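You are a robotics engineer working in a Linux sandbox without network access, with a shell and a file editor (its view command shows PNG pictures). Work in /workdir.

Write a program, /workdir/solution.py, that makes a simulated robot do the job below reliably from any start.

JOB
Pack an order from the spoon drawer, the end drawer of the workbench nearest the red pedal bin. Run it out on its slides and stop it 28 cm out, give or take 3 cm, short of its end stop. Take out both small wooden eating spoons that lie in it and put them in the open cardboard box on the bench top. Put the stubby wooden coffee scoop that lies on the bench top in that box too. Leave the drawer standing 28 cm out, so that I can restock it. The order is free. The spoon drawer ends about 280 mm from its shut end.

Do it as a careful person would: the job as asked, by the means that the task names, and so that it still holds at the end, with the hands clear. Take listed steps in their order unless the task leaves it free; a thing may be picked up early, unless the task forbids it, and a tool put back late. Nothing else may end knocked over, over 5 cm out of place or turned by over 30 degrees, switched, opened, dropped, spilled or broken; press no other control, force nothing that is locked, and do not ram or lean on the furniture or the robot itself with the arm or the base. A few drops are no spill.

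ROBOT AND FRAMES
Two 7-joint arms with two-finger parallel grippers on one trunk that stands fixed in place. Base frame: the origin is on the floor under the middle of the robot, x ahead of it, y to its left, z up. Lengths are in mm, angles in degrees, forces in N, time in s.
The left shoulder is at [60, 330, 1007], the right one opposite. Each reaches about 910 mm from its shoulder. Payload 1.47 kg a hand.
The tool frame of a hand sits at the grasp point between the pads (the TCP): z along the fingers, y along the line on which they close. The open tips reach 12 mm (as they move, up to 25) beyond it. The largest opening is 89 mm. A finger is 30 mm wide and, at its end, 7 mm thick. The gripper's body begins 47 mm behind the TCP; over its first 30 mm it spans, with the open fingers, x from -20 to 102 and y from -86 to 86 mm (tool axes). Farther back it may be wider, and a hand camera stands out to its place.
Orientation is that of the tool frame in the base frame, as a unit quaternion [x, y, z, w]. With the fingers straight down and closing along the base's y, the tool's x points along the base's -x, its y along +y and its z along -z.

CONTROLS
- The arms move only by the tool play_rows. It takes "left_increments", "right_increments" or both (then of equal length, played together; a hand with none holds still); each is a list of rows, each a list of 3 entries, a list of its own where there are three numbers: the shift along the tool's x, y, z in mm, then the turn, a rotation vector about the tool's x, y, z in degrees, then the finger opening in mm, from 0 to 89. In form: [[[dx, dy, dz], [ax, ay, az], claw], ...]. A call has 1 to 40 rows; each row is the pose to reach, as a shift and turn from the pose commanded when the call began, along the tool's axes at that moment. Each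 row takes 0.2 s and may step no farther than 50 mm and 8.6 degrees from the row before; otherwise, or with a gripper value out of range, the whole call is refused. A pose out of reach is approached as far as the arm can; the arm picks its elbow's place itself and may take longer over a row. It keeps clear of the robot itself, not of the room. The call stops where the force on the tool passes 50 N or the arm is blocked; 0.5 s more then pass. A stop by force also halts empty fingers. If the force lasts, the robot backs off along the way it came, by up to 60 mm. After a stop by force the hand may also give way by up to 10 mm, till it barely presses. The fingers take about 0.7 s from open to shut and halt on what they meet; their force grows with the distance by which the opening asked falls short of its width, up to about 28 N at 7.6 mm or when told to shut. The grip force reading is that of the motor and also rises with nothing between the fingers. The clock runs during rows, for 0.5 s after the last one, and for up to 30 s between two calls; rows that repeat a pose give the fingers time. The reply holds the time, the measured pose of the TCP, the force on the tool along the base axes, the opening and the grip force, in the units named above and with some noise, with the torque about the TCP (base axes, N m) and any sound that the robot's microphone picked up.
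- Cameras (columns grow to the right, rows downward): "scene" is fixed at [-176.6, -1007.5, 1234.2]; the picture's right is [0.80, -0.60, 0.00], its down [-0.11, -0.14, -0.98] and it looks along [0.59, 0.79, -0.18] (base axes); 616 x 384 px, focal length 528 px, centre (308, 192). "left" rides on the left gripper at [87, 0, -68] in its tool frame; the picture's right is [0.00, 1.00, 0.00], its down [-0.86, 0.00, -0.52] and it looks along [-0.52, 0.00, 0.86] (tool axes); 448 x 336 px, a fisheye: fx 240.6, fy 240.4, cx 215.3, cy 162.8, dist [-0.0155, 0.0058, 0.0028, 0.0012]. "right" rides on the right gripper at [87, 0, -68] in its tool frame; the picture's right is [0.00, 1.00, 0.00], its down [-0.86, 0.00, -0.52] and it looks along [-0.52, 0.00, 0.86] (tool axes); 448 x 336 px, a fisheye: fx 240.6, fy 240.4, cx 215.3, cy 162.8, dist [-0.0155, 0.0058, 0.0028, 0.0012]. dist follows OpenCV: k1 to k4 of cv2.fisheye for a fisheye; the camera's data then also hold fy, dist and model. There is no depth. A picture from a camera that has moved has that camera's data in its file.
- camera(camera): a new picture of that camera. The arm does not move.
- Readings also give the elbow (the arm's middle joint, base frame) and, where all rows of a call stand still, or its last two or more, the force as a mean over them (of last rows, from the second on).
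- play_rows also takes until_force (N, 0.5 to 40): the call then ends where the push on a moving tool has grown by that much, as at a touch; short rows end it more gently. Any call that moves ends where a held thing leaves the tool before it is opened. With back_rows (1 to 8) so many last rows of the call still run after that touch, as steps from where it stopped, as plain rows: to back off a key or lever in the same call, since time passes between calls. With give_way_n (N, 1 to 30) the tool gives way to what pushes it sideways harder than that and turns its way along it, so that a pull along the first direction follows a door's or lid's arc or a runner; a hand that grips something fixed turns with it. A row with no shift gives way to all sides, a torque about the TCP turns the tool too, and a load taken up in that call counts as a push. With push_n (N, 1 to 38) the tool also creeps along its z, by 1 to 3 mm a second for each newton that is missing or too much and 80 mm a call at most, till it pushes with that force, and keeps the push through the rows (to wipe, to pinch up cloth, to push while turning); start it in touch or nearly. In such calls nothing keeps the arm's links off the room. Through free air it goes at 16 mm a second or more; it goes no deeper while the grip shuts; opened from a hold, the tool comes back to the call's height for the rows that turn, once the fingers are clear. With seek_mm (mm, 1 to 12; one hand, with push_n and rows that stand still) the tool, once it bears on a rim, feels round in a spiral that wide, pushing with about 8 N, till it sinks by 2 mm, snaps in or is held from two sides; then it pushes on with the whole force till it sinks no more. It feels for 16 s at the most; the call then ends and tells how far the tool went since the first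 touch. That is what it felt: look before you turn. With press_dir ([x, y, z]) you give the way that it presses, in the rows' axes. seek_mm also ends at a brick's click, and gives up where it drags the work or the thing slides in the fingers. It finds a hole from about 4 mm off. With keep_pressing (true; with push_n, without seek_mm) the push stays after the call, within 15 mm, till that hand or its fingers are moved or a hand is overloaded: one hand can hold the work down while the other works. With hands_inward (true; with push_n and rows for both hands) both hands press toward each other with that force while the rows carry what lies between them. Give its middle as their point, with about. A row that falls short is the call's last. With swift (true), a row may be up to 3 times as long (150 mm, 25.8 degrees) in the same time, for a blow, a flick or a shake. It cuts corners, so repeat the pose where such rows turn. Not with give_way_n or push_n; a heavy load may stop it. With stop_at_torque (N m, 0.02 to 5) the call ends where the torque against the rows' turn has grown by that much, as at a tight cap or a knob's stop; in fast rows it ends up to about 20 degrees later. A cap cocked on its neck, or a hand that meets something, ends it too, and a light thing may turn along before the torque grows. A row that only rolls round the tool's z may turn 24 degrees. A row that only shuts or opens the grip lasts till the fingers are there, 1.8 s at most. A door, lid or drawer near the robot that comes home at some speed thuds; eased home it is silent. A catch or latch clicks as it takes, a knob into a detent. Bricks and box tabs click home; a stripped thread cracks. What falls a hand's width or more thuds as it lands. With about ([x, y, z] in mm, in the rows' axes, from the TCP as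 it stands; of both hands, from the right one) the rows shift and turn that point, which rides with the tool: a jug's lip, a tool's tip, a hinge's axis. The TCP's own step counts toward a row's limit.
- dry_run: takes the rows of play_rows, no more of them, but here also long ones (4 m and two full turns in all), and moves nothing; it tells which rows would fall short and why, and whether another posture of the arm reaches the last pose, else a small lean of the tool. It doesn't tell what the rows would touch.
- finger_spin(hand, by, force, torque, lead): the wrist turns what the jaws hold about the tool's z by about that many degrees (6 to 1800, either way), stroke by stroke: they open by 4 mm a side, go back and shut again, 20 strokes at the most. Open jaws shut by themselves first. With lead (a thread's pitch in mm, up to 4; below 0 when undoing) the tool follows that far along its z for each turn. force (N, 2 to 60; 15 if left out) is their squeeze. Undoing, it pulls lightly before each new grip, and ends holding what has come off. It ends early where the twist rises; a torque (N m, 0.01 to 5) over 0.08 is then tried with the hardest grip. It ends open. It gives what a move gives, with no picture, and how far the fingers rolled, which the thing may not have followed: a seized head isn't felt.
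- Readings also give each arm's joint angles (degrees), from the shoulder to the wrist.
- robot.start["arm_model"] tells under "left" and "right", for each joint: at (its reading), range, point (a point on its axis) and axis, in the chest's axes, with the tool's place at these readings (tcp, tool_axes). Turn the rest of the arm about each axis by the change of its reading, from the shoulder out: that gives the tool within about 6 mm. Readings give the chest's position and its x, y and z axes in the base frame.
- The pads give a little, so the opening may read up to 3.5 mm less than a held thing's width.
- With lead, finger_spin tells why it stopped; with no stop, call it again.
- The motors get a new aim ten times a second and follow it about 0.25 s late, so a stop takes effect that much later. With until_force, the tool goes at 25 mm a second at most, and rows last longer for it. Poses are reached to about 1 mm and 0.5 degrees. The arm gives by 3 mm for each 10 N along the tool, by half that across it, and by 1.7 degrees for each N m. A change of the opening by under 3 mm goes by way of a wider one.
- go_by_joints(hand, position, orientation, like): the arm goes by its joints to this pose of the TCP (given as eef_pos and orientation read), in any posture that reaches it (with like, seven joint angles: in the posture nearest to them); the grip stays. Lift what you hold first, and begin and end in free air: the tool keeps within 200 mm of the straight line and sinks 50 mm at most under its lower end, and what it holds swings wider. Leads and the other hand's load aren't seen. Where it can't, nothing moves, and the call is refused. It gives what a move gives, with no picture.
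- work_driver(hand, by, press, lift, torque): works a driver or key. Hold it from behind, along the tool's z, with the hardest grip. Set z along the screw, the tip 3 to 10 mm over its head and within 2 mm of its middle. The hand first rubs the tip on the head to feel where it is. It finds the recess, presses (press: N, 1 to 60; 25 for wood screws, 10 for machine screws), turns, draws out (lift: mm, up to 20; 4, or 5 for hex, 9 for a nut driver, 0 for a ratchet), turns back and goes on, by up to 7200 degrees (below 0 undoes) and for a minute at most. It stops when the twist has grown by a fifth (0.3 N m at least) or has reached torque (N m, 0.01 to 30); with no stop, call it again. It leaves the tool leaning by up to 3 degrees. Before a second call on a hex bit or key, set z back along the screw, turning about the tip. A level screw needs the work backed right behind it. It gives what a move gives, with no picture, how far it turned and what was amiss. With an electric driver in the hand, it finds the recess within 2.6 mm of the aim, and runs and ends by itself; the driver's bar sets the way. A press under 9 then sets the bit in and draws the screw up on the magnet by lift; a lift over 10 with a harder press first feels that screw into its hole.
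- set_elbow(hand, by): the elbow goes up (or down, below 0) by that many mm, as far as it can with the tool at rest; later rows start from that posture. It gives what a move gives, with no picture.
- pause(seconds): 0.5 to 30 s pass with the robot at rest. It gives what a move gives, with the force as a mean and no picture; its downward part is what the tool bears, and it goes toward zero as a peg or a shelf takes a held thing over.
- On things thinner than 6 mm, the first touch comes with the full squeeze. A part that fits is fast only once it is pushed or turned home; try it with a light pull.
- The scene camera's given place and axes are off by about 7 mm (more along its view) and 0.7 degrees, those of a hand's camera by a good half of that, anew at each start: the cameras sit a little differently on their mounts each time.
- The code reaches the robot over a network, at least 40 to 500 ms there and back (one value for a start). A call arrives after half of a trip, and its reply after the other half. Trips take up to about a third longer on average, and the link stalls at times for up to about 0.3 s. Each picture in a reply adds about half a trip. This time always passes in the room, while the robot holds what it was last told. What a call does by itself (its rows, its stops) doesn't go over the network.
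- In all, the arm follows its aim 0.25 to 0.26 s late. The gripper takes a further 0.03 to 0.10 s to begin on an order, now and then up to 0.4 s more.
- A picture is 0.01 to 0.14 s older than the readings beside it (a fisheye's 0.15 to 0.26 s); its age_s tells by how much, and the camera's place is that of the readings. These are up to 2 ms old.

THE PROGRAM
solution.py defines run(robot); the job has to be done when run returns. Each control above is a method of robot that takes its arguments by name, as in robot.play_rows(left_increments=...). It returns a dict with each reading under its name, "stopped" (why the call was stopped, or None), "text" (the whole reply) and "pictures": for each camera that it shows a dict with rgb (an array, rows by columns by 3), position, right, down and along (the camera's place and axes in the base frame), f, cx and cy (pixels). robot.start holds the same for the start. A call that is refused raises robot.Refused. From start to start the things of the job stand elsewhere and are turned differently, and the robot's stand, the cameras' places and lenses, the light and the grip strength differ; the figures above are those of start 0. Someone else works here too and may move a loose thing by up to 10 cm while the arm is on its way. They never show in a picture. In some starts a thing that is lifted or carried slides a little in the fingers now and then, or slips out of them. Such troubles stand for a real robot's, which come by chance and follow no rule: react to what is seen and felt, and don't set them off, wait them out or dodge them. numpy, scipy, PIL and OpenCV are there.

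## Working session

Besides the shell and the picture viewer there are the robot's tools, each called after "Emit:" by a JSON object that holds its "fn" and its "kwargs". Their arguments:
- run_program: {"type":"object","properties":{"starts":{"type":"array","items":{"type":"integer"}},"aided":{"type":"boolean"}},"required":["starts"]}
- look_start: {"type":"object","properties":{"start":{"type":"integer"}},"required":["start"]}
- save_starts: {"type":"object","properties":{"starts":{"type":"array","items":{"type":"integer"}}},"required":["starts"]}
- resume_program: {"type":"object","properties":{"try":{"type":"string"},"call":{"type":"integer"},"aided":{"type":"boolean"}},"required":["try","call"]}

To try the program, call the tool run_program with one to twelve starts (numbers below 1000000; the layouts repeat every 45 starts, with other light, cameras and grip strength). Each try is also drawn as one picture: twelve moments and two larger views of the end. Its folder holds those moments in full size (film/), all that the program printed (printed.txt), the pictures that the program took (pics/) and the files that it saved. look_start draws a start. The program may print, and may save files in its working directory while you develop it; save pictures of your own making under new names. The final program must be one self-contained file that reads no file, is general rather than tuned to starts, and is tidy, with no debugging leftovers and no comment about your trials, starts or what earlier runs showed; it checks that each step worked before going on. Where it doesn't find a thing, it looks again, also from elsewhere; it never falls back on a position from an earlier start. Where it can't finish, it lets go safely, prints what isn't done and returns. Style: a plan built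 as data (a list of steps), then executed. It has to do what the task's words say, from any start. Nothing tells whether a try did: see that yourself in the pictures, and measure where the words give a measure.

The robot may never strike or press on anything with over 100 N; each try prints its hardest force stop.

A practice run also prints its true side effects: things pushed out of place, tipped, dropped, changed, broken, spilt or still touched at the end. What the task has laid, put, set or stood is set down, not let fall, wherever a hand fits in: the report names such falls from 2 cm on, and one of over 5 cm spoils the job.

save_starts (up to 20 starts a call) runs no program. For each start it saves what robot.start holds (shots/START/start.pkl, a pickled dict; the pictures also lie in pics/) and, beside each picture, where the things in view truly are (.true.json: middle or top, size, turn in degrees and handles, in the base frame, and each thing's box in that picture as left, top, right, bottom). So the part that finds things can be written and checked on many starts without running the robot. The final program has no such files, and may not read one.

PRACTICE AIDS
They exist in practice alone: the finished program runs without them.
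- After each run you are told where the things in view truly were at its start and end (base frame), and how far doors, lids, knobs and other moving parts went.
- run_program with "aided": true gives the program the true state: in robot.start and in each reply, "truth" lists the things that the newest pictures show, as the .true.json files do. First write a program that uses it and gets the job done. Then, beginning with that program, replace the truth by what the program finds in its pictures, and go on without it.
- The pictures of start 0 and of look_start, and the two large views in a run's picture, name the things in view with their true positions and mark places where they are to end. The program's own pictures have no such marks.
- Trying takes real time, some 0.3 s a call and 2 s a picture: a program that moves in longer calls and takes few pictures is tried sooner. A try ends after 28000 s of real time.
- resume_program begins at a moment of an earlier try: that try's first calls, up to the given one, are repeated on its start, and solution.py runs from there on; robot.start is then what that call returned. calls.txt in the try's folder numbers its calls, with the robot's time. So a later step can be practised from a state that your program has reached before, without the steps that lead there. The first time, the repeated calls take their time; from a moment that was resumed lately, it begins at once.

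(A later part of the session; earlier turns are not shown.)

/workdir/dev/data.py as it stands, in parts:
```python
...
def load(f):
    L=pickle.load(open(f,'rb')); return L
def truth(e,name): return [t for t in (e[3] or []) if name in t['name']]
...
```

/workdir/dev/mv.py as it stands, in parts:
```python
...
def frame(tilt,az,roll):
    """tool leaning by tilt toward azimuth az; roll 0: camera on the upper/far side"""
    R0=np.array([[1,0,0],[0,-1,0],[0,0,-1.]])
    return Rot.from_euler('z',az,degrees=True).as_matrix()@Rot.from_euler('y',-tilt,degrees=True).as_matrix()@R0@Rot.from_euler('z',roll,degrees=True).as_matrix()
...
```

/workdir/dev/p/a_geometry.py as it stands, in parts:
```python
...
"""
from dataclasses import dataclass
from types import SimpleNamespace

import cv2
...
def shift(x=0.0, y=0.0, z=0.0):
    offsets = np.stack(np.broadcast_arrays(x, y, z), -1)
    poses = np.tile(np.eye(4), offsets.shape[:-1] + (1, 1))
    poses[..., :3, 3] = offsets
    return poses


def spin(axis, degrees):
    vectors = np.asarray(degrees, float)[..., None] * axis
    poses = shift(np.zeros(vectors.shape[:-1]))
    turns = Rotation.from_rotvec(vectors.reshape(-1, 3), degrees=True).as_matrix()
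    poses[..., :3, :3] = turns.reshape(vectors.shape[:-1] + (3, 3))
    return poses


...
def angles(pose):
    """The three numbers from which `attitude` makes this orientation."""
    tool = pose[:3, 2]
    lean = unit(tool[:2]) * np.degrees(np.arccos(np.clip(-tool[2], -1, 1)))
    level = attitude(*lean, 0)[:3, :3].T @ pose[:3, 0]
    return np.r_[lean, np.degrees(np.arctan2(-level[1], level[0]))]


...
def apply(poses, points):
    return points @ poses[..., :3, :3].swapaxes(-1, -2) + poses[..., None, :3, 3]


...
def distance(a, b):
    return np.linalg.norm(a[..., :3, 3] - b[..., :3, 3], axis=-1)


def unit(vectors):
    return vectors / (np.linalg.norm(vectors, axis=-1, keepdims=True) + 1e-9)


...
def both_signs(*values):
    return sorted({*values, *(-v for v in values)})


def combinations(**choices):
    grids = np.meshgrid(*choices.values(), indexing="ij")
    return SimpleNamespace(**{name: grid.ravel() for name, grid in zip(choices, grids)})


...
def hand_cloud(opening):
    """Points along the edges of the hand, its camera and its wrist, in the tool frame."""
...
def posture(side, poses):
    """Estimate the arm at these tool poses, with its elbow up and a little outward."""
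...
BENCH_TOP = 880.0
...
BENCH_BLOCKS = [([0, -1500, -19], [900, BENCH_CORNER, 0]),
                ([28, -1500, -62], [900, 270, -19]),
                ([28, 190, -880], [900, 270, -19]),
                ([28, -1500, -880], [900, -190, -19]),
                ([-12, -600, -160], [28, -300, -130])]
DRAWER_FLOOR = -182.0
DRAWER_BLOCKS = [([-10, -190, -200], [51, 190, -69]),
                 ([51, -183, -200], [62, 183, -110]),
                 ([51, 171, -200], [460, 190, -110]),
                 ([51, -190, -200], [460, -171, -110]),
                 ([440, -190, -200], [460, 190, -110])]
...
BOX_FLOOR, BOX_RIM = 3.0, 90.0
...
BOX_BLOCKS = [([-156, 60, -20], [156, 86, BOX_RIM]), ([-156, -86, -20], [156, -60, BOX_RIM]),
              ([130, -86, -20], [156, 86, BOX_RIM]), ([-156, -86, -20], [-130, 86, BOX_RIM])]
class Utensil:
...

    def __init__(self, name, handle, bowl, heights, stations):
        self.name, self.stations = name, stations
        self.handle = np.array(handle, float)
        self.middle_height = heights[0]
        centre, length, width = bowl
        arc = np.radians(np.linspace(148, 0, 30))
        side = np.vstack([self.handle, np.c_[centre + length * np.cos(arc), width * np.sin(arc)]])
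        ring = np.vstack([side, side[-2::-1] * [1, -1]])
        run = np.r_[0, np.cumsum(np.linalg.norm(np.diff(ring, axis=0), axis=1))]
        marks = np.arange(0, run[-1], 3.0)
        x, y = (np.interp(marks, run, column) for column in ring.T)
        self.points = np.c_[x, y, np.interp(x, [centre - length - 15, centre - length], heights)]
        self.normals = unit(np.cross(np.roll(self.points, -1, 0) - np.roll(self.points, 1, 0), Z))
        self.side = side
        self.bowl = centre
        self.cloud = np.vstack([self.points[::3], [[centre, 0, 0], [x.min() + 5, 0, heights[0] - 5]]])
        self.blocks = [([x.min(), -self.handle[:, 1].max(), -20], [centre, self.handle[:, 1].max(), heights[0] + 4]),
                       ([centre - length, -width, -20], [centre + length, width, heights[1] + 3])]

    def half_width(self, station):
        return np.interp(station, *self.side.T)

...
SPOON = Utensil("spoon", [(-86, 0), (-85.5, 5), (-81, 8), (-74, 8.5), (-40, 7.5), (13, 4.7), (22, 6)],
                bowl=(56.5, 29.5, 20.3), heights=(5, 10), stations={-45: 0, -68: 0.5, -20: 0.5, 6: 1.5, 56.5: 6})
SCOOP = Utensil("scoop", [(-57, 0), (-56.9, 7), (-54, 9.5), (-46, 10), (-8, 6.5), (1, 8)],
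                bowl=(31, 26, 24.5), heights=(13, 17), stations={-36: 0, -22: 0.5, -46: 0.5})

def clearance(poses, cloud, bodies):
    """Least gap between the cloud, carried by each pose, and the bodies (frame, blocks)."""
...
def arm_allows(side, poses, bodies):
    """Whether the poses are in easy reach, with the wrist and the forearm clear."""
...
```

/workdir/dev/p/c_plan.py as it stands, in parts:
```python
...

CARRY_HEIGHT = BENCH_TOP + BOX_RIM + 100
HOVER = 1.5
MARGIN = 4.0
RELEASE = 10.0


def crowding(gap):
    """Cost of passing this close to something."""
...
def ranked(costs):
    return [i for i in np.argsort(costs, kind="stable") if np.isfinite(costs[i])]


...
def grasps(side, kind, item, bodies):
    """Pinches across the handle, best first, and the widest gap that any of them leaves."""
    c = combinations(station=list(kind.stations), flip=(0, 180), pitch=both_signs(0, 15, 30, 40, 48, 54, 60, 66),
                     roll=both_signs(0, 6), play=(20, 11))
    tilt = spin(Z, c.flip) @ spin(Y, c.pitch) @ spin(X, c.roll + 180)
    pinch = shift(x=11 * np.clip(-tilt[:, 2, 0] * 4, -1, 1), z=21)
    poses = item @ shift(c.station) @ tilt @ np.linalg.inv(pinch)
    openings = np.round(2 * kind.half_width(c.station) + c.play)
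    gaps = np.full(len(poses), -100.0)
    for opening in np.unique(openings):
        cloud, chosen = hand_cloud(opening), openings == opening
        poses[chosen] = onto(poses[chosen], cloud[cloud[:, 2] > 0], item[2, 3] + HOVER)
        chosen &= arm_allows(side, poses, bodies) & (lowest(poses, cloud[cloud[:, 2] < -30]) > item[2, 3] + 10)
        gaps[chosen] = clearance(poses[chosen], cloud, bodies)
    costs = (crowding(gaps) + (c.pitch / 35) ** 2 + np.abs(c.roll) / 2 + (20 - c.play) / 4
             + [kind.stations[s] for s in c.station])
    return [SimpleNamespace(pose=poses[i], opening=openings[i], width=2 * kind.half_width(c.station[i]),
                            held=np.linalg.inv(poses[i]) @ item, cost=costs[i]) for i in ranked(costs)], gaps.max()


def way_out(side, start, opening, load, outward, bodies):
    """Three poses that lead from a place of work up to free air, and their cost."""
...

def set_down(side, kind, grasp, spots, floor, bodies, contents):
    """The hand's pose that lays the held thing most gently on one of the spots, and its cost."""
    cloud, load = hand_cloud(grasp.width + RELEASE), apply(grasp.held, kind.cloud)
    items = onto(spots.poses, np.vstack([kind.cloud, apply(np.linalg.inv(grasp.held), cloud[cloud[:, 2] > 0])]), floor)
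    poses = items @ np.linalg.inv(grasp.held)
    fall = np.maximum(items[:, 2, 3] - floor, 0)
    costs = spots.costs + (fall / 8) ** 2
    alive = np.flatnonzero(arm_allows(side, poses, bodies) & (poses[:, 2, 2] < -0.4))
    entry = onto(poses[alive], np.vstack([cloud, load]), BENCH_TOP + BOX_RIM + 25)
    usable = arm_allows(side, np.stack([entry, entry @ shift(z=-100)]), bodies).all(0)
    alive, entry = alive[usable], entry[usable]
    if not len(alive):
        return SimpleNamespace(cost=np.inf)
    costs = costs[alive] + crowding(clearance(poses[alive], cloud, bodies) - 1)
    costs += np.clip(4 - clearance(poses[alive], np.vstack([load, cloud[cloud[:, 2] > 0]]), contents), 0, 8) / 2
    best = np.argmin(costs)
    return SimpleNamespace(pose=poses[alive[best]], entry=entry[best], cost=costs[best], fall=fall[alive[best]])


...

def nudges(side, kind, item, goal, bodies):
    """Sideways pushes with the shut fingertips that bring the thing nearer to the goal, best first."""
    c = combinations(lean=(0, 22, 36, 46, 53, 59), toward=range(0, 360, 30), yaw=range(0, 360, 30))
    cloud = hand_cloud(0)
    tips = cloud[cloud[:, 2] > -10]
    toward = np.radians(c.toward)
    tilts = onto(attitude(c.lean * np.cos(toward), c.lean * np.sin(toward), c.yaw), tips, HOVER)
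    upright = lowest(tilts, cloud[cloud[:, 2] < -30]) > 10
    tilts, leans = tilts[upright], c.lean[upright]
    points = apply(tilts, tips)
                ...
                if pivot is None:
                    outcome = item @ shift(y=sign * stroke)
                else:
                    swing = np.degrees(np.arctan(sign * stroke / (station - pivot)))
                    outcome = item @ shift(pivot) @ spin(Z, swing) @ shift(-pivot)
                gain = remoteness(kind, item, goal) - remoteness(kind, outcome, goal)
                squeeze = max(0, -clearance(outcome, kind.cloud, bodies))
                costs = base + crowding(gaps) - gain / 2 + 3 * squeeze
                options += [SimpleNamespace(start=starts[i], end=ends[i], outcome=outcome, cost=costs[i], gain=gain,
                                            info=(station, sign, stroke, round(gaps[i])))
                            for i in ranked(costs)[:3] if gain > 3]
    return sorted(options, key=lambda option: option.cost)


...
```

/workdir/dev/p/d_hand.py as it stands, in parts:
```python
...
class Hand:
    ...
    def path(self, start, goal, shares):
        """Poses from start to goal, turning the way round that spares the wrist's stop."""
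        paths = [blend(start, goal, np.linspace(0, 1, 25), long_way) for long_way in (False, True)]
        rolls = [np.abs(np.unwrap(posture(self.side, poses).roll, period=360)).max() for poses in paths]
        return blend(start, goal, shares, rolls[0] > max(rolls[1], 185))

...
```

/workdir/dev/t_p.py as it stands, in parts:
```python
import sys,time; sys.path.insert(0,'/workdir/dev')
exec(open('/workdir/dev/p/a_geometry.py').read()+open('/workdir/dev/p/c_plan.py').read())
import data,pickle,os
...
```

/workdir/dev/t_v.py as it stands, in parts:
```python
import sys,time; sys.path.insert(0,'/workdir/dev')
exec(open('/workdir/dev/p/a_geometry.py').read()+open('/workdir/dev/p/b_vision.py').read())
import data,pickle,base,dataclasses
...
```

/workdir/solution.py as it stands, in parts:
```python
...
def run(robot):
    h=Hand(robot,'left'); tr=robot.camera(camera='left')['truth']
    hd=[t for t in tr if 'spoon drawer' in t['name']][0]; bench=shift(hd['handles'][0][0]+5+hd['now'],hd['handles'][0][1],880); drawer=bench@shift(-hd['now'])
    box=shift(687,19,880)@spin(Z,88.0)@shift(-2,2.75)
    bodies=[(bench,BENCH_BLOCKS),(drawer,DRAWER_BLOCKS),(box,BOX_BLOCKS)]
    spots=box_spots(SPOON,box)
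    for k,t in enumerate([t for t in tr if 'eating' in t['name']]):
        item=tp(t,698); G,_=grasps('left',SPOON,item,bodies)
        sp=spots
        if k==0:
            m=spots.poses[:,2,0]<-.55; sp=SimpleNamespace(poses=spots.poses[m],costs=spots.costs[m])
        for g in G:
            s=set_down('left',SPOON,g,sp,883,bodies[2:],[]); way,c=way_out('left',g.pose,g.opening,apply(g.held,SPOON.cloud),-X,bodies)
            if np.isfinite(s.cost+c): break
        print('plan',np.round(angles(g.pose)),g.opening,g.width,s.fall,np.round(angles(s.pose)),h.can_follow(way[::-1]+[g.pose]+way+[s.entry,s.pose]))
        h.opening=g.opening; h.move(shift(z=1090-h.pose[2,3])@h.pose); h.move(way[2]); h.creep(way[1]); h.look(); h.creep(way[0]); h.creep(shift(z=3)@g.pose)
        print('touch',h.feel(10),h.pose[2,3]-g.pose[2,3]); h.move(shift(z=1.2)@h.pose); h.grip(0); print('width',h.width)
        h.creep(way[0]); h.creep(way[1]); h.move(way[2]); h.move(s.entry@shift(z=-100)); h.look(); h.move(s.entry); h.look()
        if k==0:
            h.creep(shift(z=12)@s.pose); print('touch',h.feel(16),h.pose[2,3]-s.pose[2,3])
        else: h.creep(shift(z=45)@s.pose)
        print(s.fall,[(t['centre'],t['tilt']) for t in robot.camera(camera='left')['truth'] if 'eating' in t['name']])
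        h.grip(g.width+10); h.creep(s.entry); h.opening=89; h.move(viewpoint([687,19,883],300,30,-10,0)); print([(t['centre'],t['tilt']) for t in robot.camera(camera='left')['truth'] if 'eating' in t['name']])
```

View /workdir/runs/017_start10/film.png

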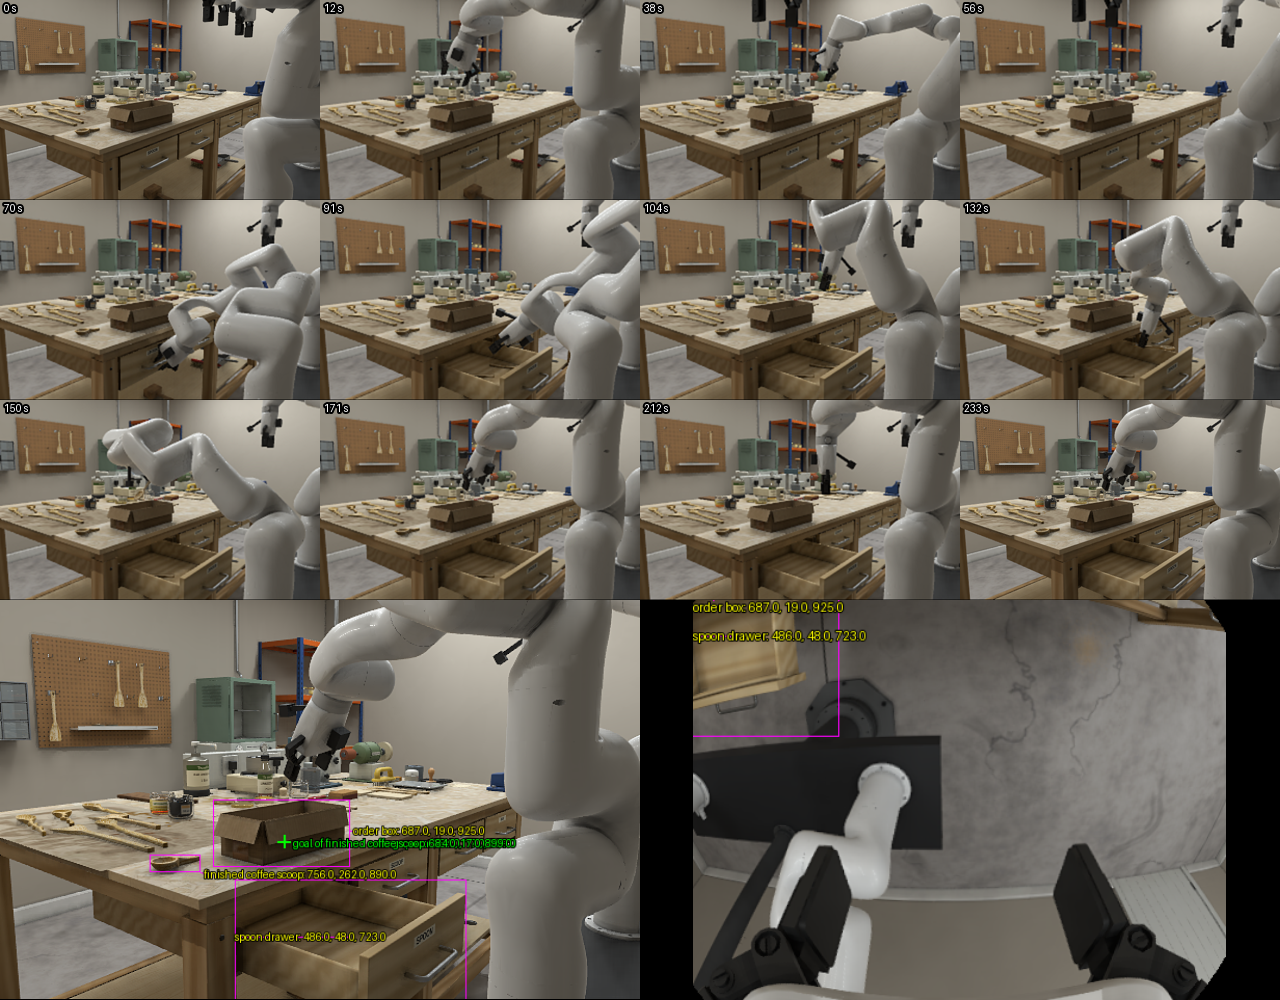

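```bash
cd /workdir; grep -n "box=shift" solution.py | cut -c1-200; sed -i "s/for k,t in enumerate(\[t for t in tr if 'eating' in t\['name'\]\]):/for k,t in enumerate([t for t in tr if 'eating' in t['name']][:1]):/" solution.py; grep -n "for k,t" solution.py; cat runs/017_start10/calls.txt | tail -52 | awk '{printf "%s %s %s | ", $1,$2,$4}'
```

```text
660:    box=shift(687,19,880)@spin(Z,88.0)@shift(-2,2.75)
663:    for k,t in enumerate([t for t in tr if 'eating' in t['name']][:1]):
41 92.9 play_rows | 42 93.0 camera | 43 93.2 camera | 44 93.8 dry_run | 45 96.6 play_rows | 46 104.4 play_rows | 47 115.4 play_rows | 48 115.5 camera | 49 119.7 play_rows | 50 121.5 play_rows | 51 122.8 play_rows | 52 124.0 play_rows | 53 125.7 play_rows | 54 127.5 play_rows | 55 131.7 play_rows | 56 134.7 play_rows | 57 141.1 play_rows | 58 147.5 play_rows | 59 147.6 camera | 60 149.6 play_rows | 61 149.7 camera | 62 154.7 play_rows | 63 157.6 play_rows | 64 157.7 camera | 65 159.3 play_rows | 66 165.0 play_rows | 67 170.6 play_rows | 68 170.7 camera | 69 171.1 dry_run | 70 172.3 play_rows | 71 179.1 play_rows | 72 190.1 play_rows | 73 190.2 camera | 74 196.2 play_rows | 75 197.7 play_rows | 76 199.1 play_rows | 77 200.4 play_rows | 78 202.0 play_rows | 79 203.6 play_rows | 80 209.4 play_rows | 81 212.4 play_rows | 82 216.8 play_rows | 83 216.9 camera | 84 218.8 play_rows | 85 220.2 play_rows | 86 220.2 camera | 87 224.0 play_rows | 88 224.1 camera | 89 225.7 play_rows | 90 229.4 play_rows | 91 233.0 play_rows | 92 233.3 camera | 
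```

Emit:
{"fn": "resume_program", "kwargs": {"try": "009_start10", "call": 42, "aided": true}}

```text
start 10: the program ran to its end; ended at 171 s after 26 calls; force stops 0; side effects: finished eating spoon was let fall 4 cm into its place; picture: runs/018_start10/film.png
truly, at the start (base frame, mm): spoon drawer middle [766.0, 48.0, 723.0], slid to 0.0 (shut 0.0, open 330.0); order box middle [687.0, 19.0, 925.0], turned 88.0 degrees; finished coffee scoop middle [756.0, 262.0, 890.0], turned 93.0 degrees
truly, at the end (base frame, mm): spoon drawer middle [486.0, 48.0, 723.0], slid to 279.5 (shut 0.0, open 330.0); finished eating spoon middle [694.0, -20.0, 892.0], turned 91.0 degrees; order box middle [687.0, 19.0, 925.0], turned 88.0 degrees; finished eating spoon middle [553.0, 103.0, 704.0], turned 39.0 degrees; finished coffee scoop middle [756.0, 262.0, 890.0], turned 93.0 degrees
truly, parts that move: spoon drawer slides from 0 (shut) to 330 (open) mm: 0 at the start, 0 to 279.5 on the way, 279.5 at the end; scoop drawer slides from 0 (shut) to 330 (open) mm: 0 at the start, 0 to 0 on the way, 0 at the end
plan [  14.    5. -162.] 35.0 15.294117647058824 47.49715391685925 [ -2. -55.  88.] True
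touch True -0.6122949347600297
width 15.4
touch False -4.270525616124587
47.49715391685925 [([694.0, -5.0, 933.0], 35), ([553.0, 103.0, 704.0], 0)]
[([694.0, -20.0, 892.0], 0), ([553.0, 103.0, 704.0], 0)]
```

```bash
cd /workdir; python3 - <<'EOF'
s=open('dev/p/c_plan.py').read()
a=s.index('def set_down('); b=s.index('def nudges(')
new='''class Bay:
    """A walled place to lay things in, and the poses in which the hand comes lowest there."""

    def __init__(self, floor, inside, walls, **choices):
        self.floor, self.inside, self.walls = floor, np.array(inside), np.float32(walls)
        c = combinations(yaw=range(0, 360, 15), pitch=both_signs(0, 12, 24, 36, 48), **choices)
        self.choices = shift(c.x, c.y) @ spin(Z, c.yaw) @ spin(X, c.roll + 180) @ spin(Y, c.pitch)

    @cache
    def lowest_poses(self, opening):
        cloud, poses = np.float32(hand_cloud(opening)), []
        for part in np.array_split(self.choices, len(self.choices) // 500 + 1):
            x, y, z = np.moveaxis(np.float32(part[:, :3, :3]) @ cloud.T + np.float32(part[:, :3, 3:]), 1, 0)
            ground = np.full_like(z, self.floor + 3)
            for low, high in self.walls + np.float32([[-7], [7]]):
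                over = (low[0] < x) & (x < high[0]) & (low[1] < y) & (y < high[1])
                ground = np.where(over, np.maximum(ground, high[2] - 4), ground)
            poses.append(shift(z=(ground - z).max(1)) @ part)
        poses = np.concatenate(poses)
        return poses[poses[:, 2, 3] < self.floor + 75]

    def berths(self, side, frame, opening):
        """Those poses that the arm can take, and rise from, with the bay at this frame."""
        poses = frame @ self.lowest_poses(10 * np.ceil(opening / 10))
        poses = poses[posture(side, poses).spare > 6]
        above = shift(z=CARRY_HEIGHT - poses[:, 2, 3]) @ poses
        return poses[arm_allows(side, np.stack([poses, above]), [(frame, self.walls)]).all(0)]


BOX_BAY = Bay(BOX_FLOOR, (123, 53), BOX_BLOCKS,
              x=both_signs(0, 25, 50, 75), y=both_signs(0, 8, 16, 26), roll=both_signs(0, 8, 16, 24))
TRAY_BAY = Bay(0, (98, 160), [([-130, -190, 0], [-108, 190, 113]), ([110, -999, 0], [999, 999, 182])],
               x=both_signs(0, 25, 50), y=both_signs(0, 40, 80), roll=[0])


def set_down(kind, grasp, bay, frame, berths, contents):
    """Costs of letting go at each berth. An end that meets the floor pivots in the pinch."""
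    items = np.linalg.inv(frame) @ berths @ grasp.held
    pinch = items[:, :3, 3] + grasp.station * items[:, :3, 0]
    height = np.maximum(pinch[:, 2] - bay.floor, 0)
    rise = items[:, 2, 0]
    levers = np.maximum([grasp.station - kind.side[0, 0], kind.bowl - grasp.station], 15)
    settled = np.clip(rise, -height / levers[1], height / levers[0])
    strain = np.abs(rise - settled) * 100 / np.where(rise > 0, *levers)
    falls = height - grasp.station * settled
    heading = unit(items[:, :2, 0])
    ends = pinch[:, None, :2] + heading[:, None] * (kind.spine[:, :1] - grasp.station)
    fits = (np.abs(ends) + kind.spine[:, 1:] < bay.inside).all((1, 2)) & (np.abs(rise) < 0.72) & (strain < 1.1)
    costs = (falls / 8) ** 2 + np.maximum(falls - 16, 0) + 3 * strain ** 2 + 5 * items[:, 2, 1] ** 2
    costs = np.where(fits & (falls < 42), costs, np.inf)
    lying = frame @ shift(*(pinch[:, :2] - grasp.station * heading).T, bay.floor)
    lying = lying @ spin(Z, np.degrees(np.arctan2(heading[:, 1], heading[:, 0])))
    if contents and fits.any():
        tips = berths[fits] @ shift(z=22)
        costs[fits] += np.clip(20 - clearance(tips, [[0, 0, 0]], contents), 0, 20) / 4
        costs[fits] += np.clip(10 - clearance(lying[fits], kind.spine * [1, 0] @ np.eye(2, 3), contents), 0, 10) / 4
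    return SimpleNamespace(costs=costs, falls=falls, lying=lying)


'''
s=s[:a]+new+s[b:]
s=s.replace("""    return [SimpleNamespace(pose=poses[i], opening=openings[i], width=2 * kind.half_width(c.station[i]),
                            held=np.linalg.inv(poses[i]) @ item, cost=costs[i]) for i in ranked(costs)], gaps.max()""",
"""    return [SimpleNamespace(pose=poses[i], opening=openings[i], station=c.station[i], cost=costs[i],
                            width=2 * kind.half_width(c.station[i]), held=np.linalg.inv(poses[i]) @ item)
            for i in ranked(costs)]""")
s=s.replace('"""Pinches across the handle, best first, and the widest gap that any of them leaves."""','"""Pinches across the handle, best first."""')
s=s.replace("roll=both_signs(0, 6), play=(20, 11))","roll=both_signs(*kind.rolls), play=(20, 11))")
s=s.replace("np.abs(c.roll) / 2 +","3 * np.abs(c.roll) / max(kind.rolls) +")
open('dev/p/c_plan.py','w').write(s)
g=open('dev/p/a_geometry.py').read()
g=g.replace("from dataclasses import dataclass\n","from dataclasses import dataclass\nfrom functools import cache\n")
g=g.replace("def __init__(self, name, handle, bowl, heights, stations):\n        self.name, self.stations = name, stations","def __init__(self, name, handle, bowl, heights, stations, rolls):\n        self.name, self.stations, self.rolls = name, stations, rolls")
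g=g.replace("        self.bowl = centre\n","        self.bowl = centre\n        self.spine = np.array([[x.min() + 9, 9], [centre + length - width, width]])\n")
g=g.replace("stations={-45: 0, -68: 0.5, -20: 0.5, 6: 1.5, 56.5: 6})","stations={-45: 0, -68: 0.5, -20: 0.5, 6: 1.5, 56.5: 6},\n                rolls=(0, 6))")
g=g.replace("stations={-36: 0, -22: 0.5, -46: 0.5})","stations={-36: 0, -22: 0.5, -46: 0.5},\n                rolls=(0, 7, 14, 20))")
open('dev/p/a_geometry.py','w').write(g)
EOF
cat > dev/t_q.py <<'EOF'
import sys,time; sys.path.insert(0,'/workdir/dev')
exec(open('/workdir/dev/p/a_geometry.py').read()+open('/workdir/dev/p/c_plan.py').read())
import pickle
T=pickle.load(open('/workdir/dev/truth.pkl','rb'))
def world(i,out=280):
    t=T[i]; bench=shift(t['hd'][0]+5,t['hd'][1],880); drawer=bench@shift(-out)
    P=lambda t,z: shift(t['centre'][0],t['centre'][1],z)@spin(Z,t['yaw'])
    box=P(t['box'],880)@shift(-2,2.75)
    return bench,drawer,box,[shift(t['now']-out)@P(s,698) for s in t['spoons']],P(t['scoop'],880)
def loc(bench,item):
    l=np.linalg.inv(bench)@item; return '(%.0f %.0f %.0f)'%(l[0,3],l[1,3],np.degrees(np.arctan2(l[1,0],l[0,0])))
if __name__=='__main__':
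  t0=time.time(); print(len(BOX_BAY.choices),len(BOX_BAY.lowest_poses(30.)),time.time()-t0)
  for i in range(int(sys.argv[1]),45,int(sys.argv[2])):
    bench,drawer,box,spoons,scoop=world(i); B={}; txt='%d box %.0f %.0f %.0f |'%(i,box[0,3],box[1,3],np.degrees(np.arctan2(box[1,0],box[0,0]))%180); t0=time.time()
    for kind,item in [(SPOON,s) for s in spoons]+[(SCOOP,scoop)]:
        bodies=[(bench,BENCH_BLOCKS),(drawer,DRAWER_BLOCKS),(box,BOX_BLOCKS)] if kind is SPOON else [(box,BOX_BLOCKS)]
        best=None; anyg=0
        for side in ('left','right'):
            for g in grasps(side,kind,item,bodies):
                anyg=1
                if best and g.cost+1>best[0]: break
                key=(side,10*np.ceil((g.width+RELEASE)/10))
                if key not in B: B[key]=BOX_BAY.berths(side,box,key[1])
                if not len(B[key]): continue
                s=set_down(kind,g,BOX_BAY,box,B[key],[]); k=s.costs.argmin(); tot=g.cost+s.costs[k]
                if np.isfinite(tot) and (not best or tot<best[0]): best=(tot,side[0],s.falls[k],g.station)
        txt+=' %s c%.0f f%.0f s%.0f |'%(best[1],best[0],best[2],best[3]) if best else (' STAGE |' if anyg else ' NOGRASP |')
    print(txt,'t%.0f'%(time.time()-t0),flush=True)
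EOF
export OMP_NUM_THREADS=1; (timeout 500 python3 dev/t_q.py 0 2 > /tmp/a.txt 2>&1 &  timeout 500 python3 dev/t_q.py 1 2 > /tmp/b.txt 2>&1; wait); cat /tmp/a.txt /tmp/b.txt | sort -n
```

```text
0 box 814 5 91 | STAGE | STAGE | l c9 f17 s-36 | t1
1 box 759 -150 177 | NOGRASP | r c6 f17 s-68 | r c3 f5 s-36 | t1
2 box 734 -297 94 | NOGRASP | r c12 f11 s6 | r c5 f5 s-22 | t1
3 box 768 -31 107 | l c20 f26 s-45 | NOGRASP | l c5 f9 s-22 | t0
4 box 794 -10 40 | r c13 f21 s-68 | r c4 f6 s-45 | l c29 f29 s-22 | t1
5 box 753 -159 80 | r c3 f5 s-68 | NOGRASP | r c4 f4 s-36 | t0
6 box 787 -125 96 | STAGE | STAGE | STAGE | t1
7 box 831 -108 59 | r c30 f25 s56 | r c18 f20 s-68 | STAGE | t0
8 box 814 10 82 | STAGE | STAGE | l c14 f19 s-46 | t1
9 box 694 -87 159 | l c3 f5 s-68 | r c3 f13 s-68 | l c2 f10 s-22 | t1
10 box 684 17 88 | l c13 f19 s-45 | r c3 f5 s-68 | l c2 f5 s-36 | t1
11 box 746 -185 82 | r c6 f17 s-68 | r c23 f24 s6 | STAGE | t1
12 box 782 -179 168 | r c12 f21 s-45 | NOGRASP | r c4 f7 s-22 | t1
13 box 694 51 86 | l c10 f17 s-68 | l c7 f17 s-68 | l c15 f20 s-46 | t2
14 box 749 -23 28 | r c12 f21 s-45 | r c4 f7 s-68 | l c4 f7 s-22 | t1
15 box 778 -289 89 | NOGRASP | NOGRASP | STAGE | t0
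16 box 693 -34 148 | NOGRASP | l c3 f5 s-68 | l c2 f7 s-22 | t1
17 box 814 -183 65 | r c2 f6 s-45 | r c21 f26 s-45 | r c2 f7 s-36 | t1
18 box 739 -113 36 | r c14 f19 s-45 | r c22 f21 s56 | r c7 f6 s-22 | t2
19 box 814 0 81 | NOGRASP | STAGE | NOGRASP | t0
20 box 810 -0 84 | STAGE | NOGRASP | STAGE | t1
21 box 812 -88 118 | STAGE | l c39 f28 s56 | l c24 f26 s-46 | t1
22 box 771 -97 91 | NOGRASP | r c18 f20 s-68 | r c5 f16 s-22 | t1
23 box 830 -184 84 | NOGRASP | NOGRASP | STAGE | t1
24 box 835 -241 2 | r c24 f25 s6 | r c12 f21 s-45 | STAGE | t1
25 box 780 -50 0 | r c33 f30 s6 | r c6 f7 s-68 | l c12 f18 s-22 | t1
26 box 752 -146 26 | NOGRASP | r c6 f7 s-68 | r c4 f2 s-36 | t1
27 box 793 -75 100 | STAGE | NOGRASP | l c8 f17 s-46 | t1
28 box 772 -116 85 | r c33 f28 s6 | r c6 f6 s-68 | r c7 f6 s-22 | t1
29 box 783 -103 7 | r c15 f21 s-45 | r c19 f19 s-45 | l c8 f15 s-46 | t1
30 box 760 -116 26 | r c8 f16 s-45 | r c2 f6 s-45 | r c1 f4 s-36 | t1
31 box 731 -208 67 | NOGRASP | NOGRASP | STAGE | t1
32 box 651 -180 84 | r c4 f7 s-68 | r c4 f16 s-45 | l c5 f10 s-36 | t1
33 box 753 -163 41 | r c15 f21 s-45 | r c4 f14 s-68 | r c5 f11 s-22 | t1
34 box 844 -111 97 | NOGRASP | STAGE | STAGE | t1
35 box 830 -50 0 | NOGRASP | NOGRASP | r c4 f3 s-22 | t0
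36 box 751 -51 179 | NOGRASP | NOGRASP | l c2 f10 s-36 | t1
37 box 705 -56 82 | r c3 f5 s-68 | r c22 f21 s56 | l c4 f7 s-36 | t1
38 box 753 -73 102 | NOGRASP | l c20 f26 s-45 | l c5 f11 s-36 | t1
39 box 671 -167 95 | NOGRASP | r c4 f16 s-45 | l c5 f11 s-46 | t2
40 box 809 -96 15 | r c3 f6 s-45 | r c8 f16 s-68 | l c51 f38 s-22 | t1
41 box 698 -237 1 | r c2 f6 s-45 | r c2 f6 s-45 | r c1 f5 s-36 | t1
42 box 794 -89 107 | l c53 f40 s-45 | NOGRASP | l c8 f16 s-46 | t1
43 box 725 -172 10 | NOGRASP | r c16 f10 s56 | r c3 f4 s-46 | t1
44 box 824 -210 102 | NOGRASP | STAGE | r c9 f14 s-46 | t1
74088 27130 0.5798232555389404
74088 27130 0.6742537021636963
```

```bash
cd /workdir; python3 - <<'EOF'
s=open('dev/p/c_plan.py').read()
a=s.index('TRAY_BAY = '); b=s.index('def set_down(')
s=s[:a]+'''TRAY = shift(-110, 0, DRAWER_FLOOR)
TRAY_BAY = Bay(0, (95, 150), np.vstack([DRAWER_BLOCKS - DRAWER_OUT * X, BENCH_BLOCKS[:3]]) - TRAY[:3, 3],
               x=both_signs(0, 25, 50), y=both_signs(0, 40, 80), roll=[0])


'''+s[b:]
s=s.replace("CARRY_HEIGHT = BENCH_TOP","DRAWER_OUT, DRAWER_FARTHEST = 280.0, 304.0\nCARRY_HEIGHT = BENCH_TOP")
s=s.replace("(falls / 8) ** 2 + np.maximum(falls - 16, 0) +","(falls / 8) ** 2 + 2 * np.maximum(falls - 17, 0) +")
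s=s.replace("""    lying = frame @ shift(*(pinch[:, :2] - grasp.station * heading).T, bay.floor)
    lying = lying @ spin(Z, np.degrees(np.arctan2(heading[:, 1], heading[:, 0])))
    if contents and fits.any():
        tips = berths[fits] @ shift(z=22)
        costs[fits] += np.clip(20 - clearance(tips, [[0, 0, 0]], contents), 0, 20) / 4
        costs[fits] += np.clip(10 - clearance(lying[fits], kind.spine * [1, 0] @ np.eye(2, 3), contents), 0, 10) / 4
    return SimpleNamespace(costs=costs, falls=falls, lying=lying)
""","""    yaws = np.degrees(np.arctan2(heading[fits, 1], heading[fits, 0]))
    lying = frame @ shift(*(pinch[fits, :2] - grasp.station * heading[fits]).T, bay.floor) @ spin(Z, yaws)
    overlap = np.clip(15 - clearance(berths[fits], [22 * Z], contents), 0, 20)
    overlap += np.clip(8 - clearance(lying, kind.cloud[::3], contents), 0, 20)
    return SimpleNamespace(poses=berths[fits], lying=lying, falls=falls[fits], yaws=yaws,
                           costs=costs[fits] + overlap * bay.elbow_room)
""")
s=s.replace("""    costs = np.where(fits & (falls < 42), costs, np.inf)
""","")
s=s.replace("""    fits = (np.abs(ends) + kind.spine[:, 1:] < bay.inside).all((1, 2)) & (np.abs(rise) < 0.72) & (strain < 1.1)
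""","""    fits = (np.abs(ends) + kind.spine[:, 1:] < bay.inside).all((1, 2))
    fits &= (np.abs(rise) < 0.72) & (strain < 1.1) & (falls < 42)
""")
s=s.replace("""    def __init__(self, floor, inside, walls, **choices):
        self.floor, self.inside, self.walls = floor, np.array(inside), np.float32(walls)""","""    def __init__(self, floor, inside, walls, elbow_room, **choices):
        self.floor, self.inside, self.walls, self.elbow_room = floor, inside, np.float32(walls), elbow_room""")
s=s.replace("BOX_BAY = Bay(BOX_FLOOR, (123, 53), BOX_BLOCKS,","BOX_BAY = Bay(BOX_FLOOR, (123, 53), BOX_BLOCKS, elbow_room=0.15,")
s=s.replace("               x=both_signs(0, 25, 50), y=both_signs(0, 40, 80), roll=[0])","               elbow_room=1.0, x=both_signs(0, 25, 50), y=both_signs(0, 40, 80), roll=[0])")
s=s.replace("""                options += [SimpleNamespace(start=starts[i], end=ends[i], outcome=outcome, cost=costs[i], gain=gain,
                                            info=(station, sign, stroke, round(gaps[i])))
""","""                options += [SimpleNamespace(side=side, pose=starts[i], end=ends[i], outcome=outcome, cost=costs[i])
""")
s=s.replace("return sorted(options, key=lambda option: option.cost)","return options")
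s=s.replace("nearer to the goal, best first.","nearer to the goal.")
s=s.replace("""    return [SimpleNamespace(pose=poses[i], opening=openings[i], station=c.station[i], cost=costs[i],
""","""    return [SimpleNamespace(side=side, pose=poses[i], opening=openings[i], station=c.station[i], cost=costs[i],
""")
s+='''

def cheapest(options):
    return sorted(options, key=lambda option: option.cost)


class Site:
    """What is known of the workplace, and the choice of the next move in it."""

    def __init__(self):
        self.bench = self.box = None
        self.out = 0.0
        self.packed = []
        self.in_drawer = []
        self.failed = []
        self.known_berths = {}

    def furniture(self):
        if self.bench is None:
            return []
        bodies = [(self.bench, BENCH_BLOCKS), (self.bench @ shift(-self.out), DRAWER_BLOCKS)]
        return bodies + [(self.box, BOX_BLOCKS)] * (self.box is not None)

    def neighbours(self, item):
        return [(pose, kind.blocks) for kind, pose in self.in_drawer if pose is not item]

    def obstacles(self, item):
        return self.furniture()[2:] if item[2, 3] > BENCH_TOP - 1 else self.furniture() + self.neighbours(item)

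    def frame(self, bay):
        return self.box if bay is BOX_BAY else self.bench @ TRAY

    def reluctance(self, pose):
        """Extra cost of a pose near to one that has gone wrong before."""
        return 10 * sum(np.abs(pose - failed)[:3].dot([60, 60, 60, 1]).max() < 25 for failed in self.failed)

    def berth(self, kind, item, grasp, bay, onward=None):
        """The best way to lay the grasped thing in the bay; `onward` adds a cost for each heading."""
        frame, opening = self.frame(bay), 10 * np.ceil((grasp.width + RELEASE) / 10)
        key = (grasp.side, opening, frame.tobytes())
        if key not in self.known_berths:
            self.known_berths[key] = bay.berths(grasp.side, frame, opening)
        packed = [(self.box @ pose, other.blocks) for other, pose in self.packed]
        choice = set_down(kind, grasp, bay, frame, self.known_berths[key],
                          packed if bay is BOX_BAY else self.neighbours(item))
        if onward is not None:
            choice.costs += np.interp(choice.yaws, HEADINGS, onward, period=360)
            choice.costs += distance(choice.lying, frame) / 30
        if not len(choice.costs):
            return SimpleNamespace(cost=np.inf)
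        best = choice.costs.argmin()
        return SimpleNamespace(pose=choice.poses[best], lying=choice.lying[best], fall=choice.falls[best],
                               cost=choice.costs[best])

    def transfers(self, kind, item, bay, bodies, onward=None, spread=5):
        """Grasps with which the thing can be taken to the bay, within `spread` of the best."""
        options, limit = [], 150
        for grasp in cheapest(grasp for side in SHOULDERS for grasp in grasps(side, kind, item, bodies)):
            if grasp.cost > limit:
                break
            berth = self.berth(kind, item, grasp, bay, onward)
            cost = grasp.cost + berth.cost + self.reluctance(grasp.pose)
            if cost < limit:
                way, detour = way_out(grasp.side, grasp.pose, grasp.opening, apply(grasp.held, kind.cloud),
                                      -self.bench[:3, 0], bodies)
                limit = min(limit, cost + detour + spread)
                options.append(SimpleNamespace(action="carry", kind=kind, item=item, side=grasp.side, pose=grasp.pose,
                                               way=way, grasp=grasp, bay=bay, onward=onward, berth=berth,
                                               cost=cost + detour))
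        return [option for option in options if option.cost < limit]

    def carries(self, kind, items):
        """Ways to the box: straight, or by the middle of the drawer for a better grasp."""
        options = [option for item in items for option in self.transfers(kind, item, BOX_BAY, self.obstacles(item))]
        if self.out > DRAWER_OUT - 15 and min((option.cost for option in options), default=np.inf) > 2 * REGRASP:
            stages = [self.transfers(kind, stage, BOX_BAY, self.furniture(), spread=0.1)
                      for stage in self.frame(TRAY_BAY) @ spin(Z, HEADINGS)]
            onward = [REGRASP + min((option.cost for option in stage), default=100) for stage in stages]
            options += [option for item in items
                        for option in self.transfers(kind, item, TRAY_BAY, self.obstacles(item), onward)]
        return cheapest(options)

    def pushes(self, kind, item):
        """Nudges that bring a thing out to where the hand can take it."""
        bodies = self.obstacles(item)
        goal = self.frame(TRAY_BAY) if item[2, 3] < BENCH_TOP - 1 else self.bench @ shift(70, 180)
        options = [option for side in SHOULDERS for option in nudges(side, kind, item, goal, bodies)]
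        for option in options:
            option.cost += self.reluctance(option.pose)
        for option in cheapest(options):
            (way, cost_in), (exit_way, cost_out) = (way_out(option.side, pose, 0, [], -self.bench[:3, 0], bodies)
                                                    for pose in (option.pose, option.end))
            if np.isfinite(cost_in + cost_out):
                yield SimpleNamespace(action="nudge", kind=kind, item=item, way=way, exit_way=exit_way, **vars(option))

    def moves(self, kind, items):
        yield from self.carries(kind, items)[:8]
        for item in items:
            yield from islice(self.pushes(kind, item), 5)
'''
s=s.replace("RELEASE = 10.0\n","RELEASE = 10.0\nREGRASP = 6.0\nHEADINGS = np.arange(0, 360, 30)\n")
open('dev/p/c_plan.py','w').write(s)
g=open('dev/p/a_geometry.py').read()
g=g.replace("from functools import cache\n","from functools import cache\nfrom itertools import islice\n")
open('dev/p/a_geometry.py','w').write(g)
EOF
cat > dev/t_r.py <<'EOF'
import sys
src=open('/workdir/dev/t_q.py').read().split("if __name__")[0]; exec(src)
ids=range(int(sys.argv[1]),45,2) if sys.argv[1].isdigit() else eval(sys.argv[1])
for i in ids:
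    bench,drawer,box,spoons,scoop=world(i); S=Site(); S.bench=bench; S.box=box; S.out=280; t0=time.time(); txt='%d '%i
    for kind,items in ((SPOON,spoons),(SCOOP,[scoop])):
        for k in range(10):
            if not items: break
            S.in_drawer=[(kind,p) for p in items if p[2,3]<800]
            m=next(S.moves(kind,items),None)
            if m is None:
                if S.out<300 and kind is SPOON: S.out=304; items=[shift(-24)@p for p in items]; txt+=' PULL'; continue
                txt+=' STUCK'+str([loc(bench,p) for p in items]); break
            items=[p for p in items if p is not m.item]
            if m.action=='nudge': items.append(m.outcome); txt+=' nudge-%s%.0f'%(m.side[0],np.hypot(*angles(m.pose)[:2]))
            elif m.bay is TRAY_BAY: items.append(m.berth.lying); txt+=' stage-%s s%.0f'%(m.side[0],m.grasp.station)
            else: S.packed.append((kind,np.linalg.inv(box)@m.berth.lying)); txt+=' %s s%.0f c%.0f f%.0f |'%(m.side[0],m.grasp.station,m.cost,m.berth.fall)
        else: txt+=' LOOP'
    print(txt,'t%.0f'%(time.time()-t0),flush=True)
EOF
export OMP_NUM_THREADS=1; (timeout 560 python3 dev/t_r.py 0 > /tmp/a.txt 2>&1 &  timeout 560 python3 dev/t_r.py 1 > /tmp/b.txt 2>&1; wait); cat /tmp/a.txt /tmp/b.txt | sort -n
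```

```text
0  stage-l s-45 stage-l s-45 stage-l s-45 stage-l s-45 stage-l s-45 stage-l s-45 stage-l s-45 stage-l s-45 stage-l s-45 stage-l s-45 LOOP l s-36 c8 f17 | t320
1  r s-68 c5 f17 | nudge-l22 stage-l s-20 r s-45 c4 f6 | r s-36 c4 f10 | t33
2  r s6 c13 f11 | nudge-l46 r s-68 c7 f16 | r s-22 c6 f11 | t29
3  stage-l s-45 l s-68 c15 f21 | nudge-l46 l s-68 c13 f17 | l s-22 c6 f9 | t51
4  r s-45 c5 f6 | stage-l s-45 r s-45 c6 f6 | stage-l s-36 r s-36 c3 f6 | t30
5  r s-68 c4 f5 | nudge-l46 r s-68 c7 f17 | r s-22 c5 f3 | t17
6  stage-l s6 r s-68 c14 f18 | stage-l s6 r s-68 c14 f18 | stage-l s-36 r s-22 c3 f11 | t98
7  stage-l s-68 r s-68 c15 f21 | stage-l s6 r s-68 c16 f21 | stage-l s-36 r s-36 c5 f16 | t95
9  l s-68 c3 f5 | r s-68 c6 f13 | l s-22 c3 f10 | t20
11  r s-68 c5 f17 | stage-l s6 r s-45 c4 f6 | stage-l s-36 r s-36 c2 f4 | t51
13  l s-68 c6 f17 | stage-l s-45 l s-45 c5 f6 | stage-l s-46 l s-36 c2 f8 | t54
15  nudge-l46 r s-45 c6 f12 | nudge-l46 stage-l s6 r s-68 c13 f19 | stage-l s-22 r s-36 c2 f8 | t80
17  r s-45 c3 f6 | stage-r s-45 r s-45 c5 f6 | r s-36 c4 f11 | t22
```

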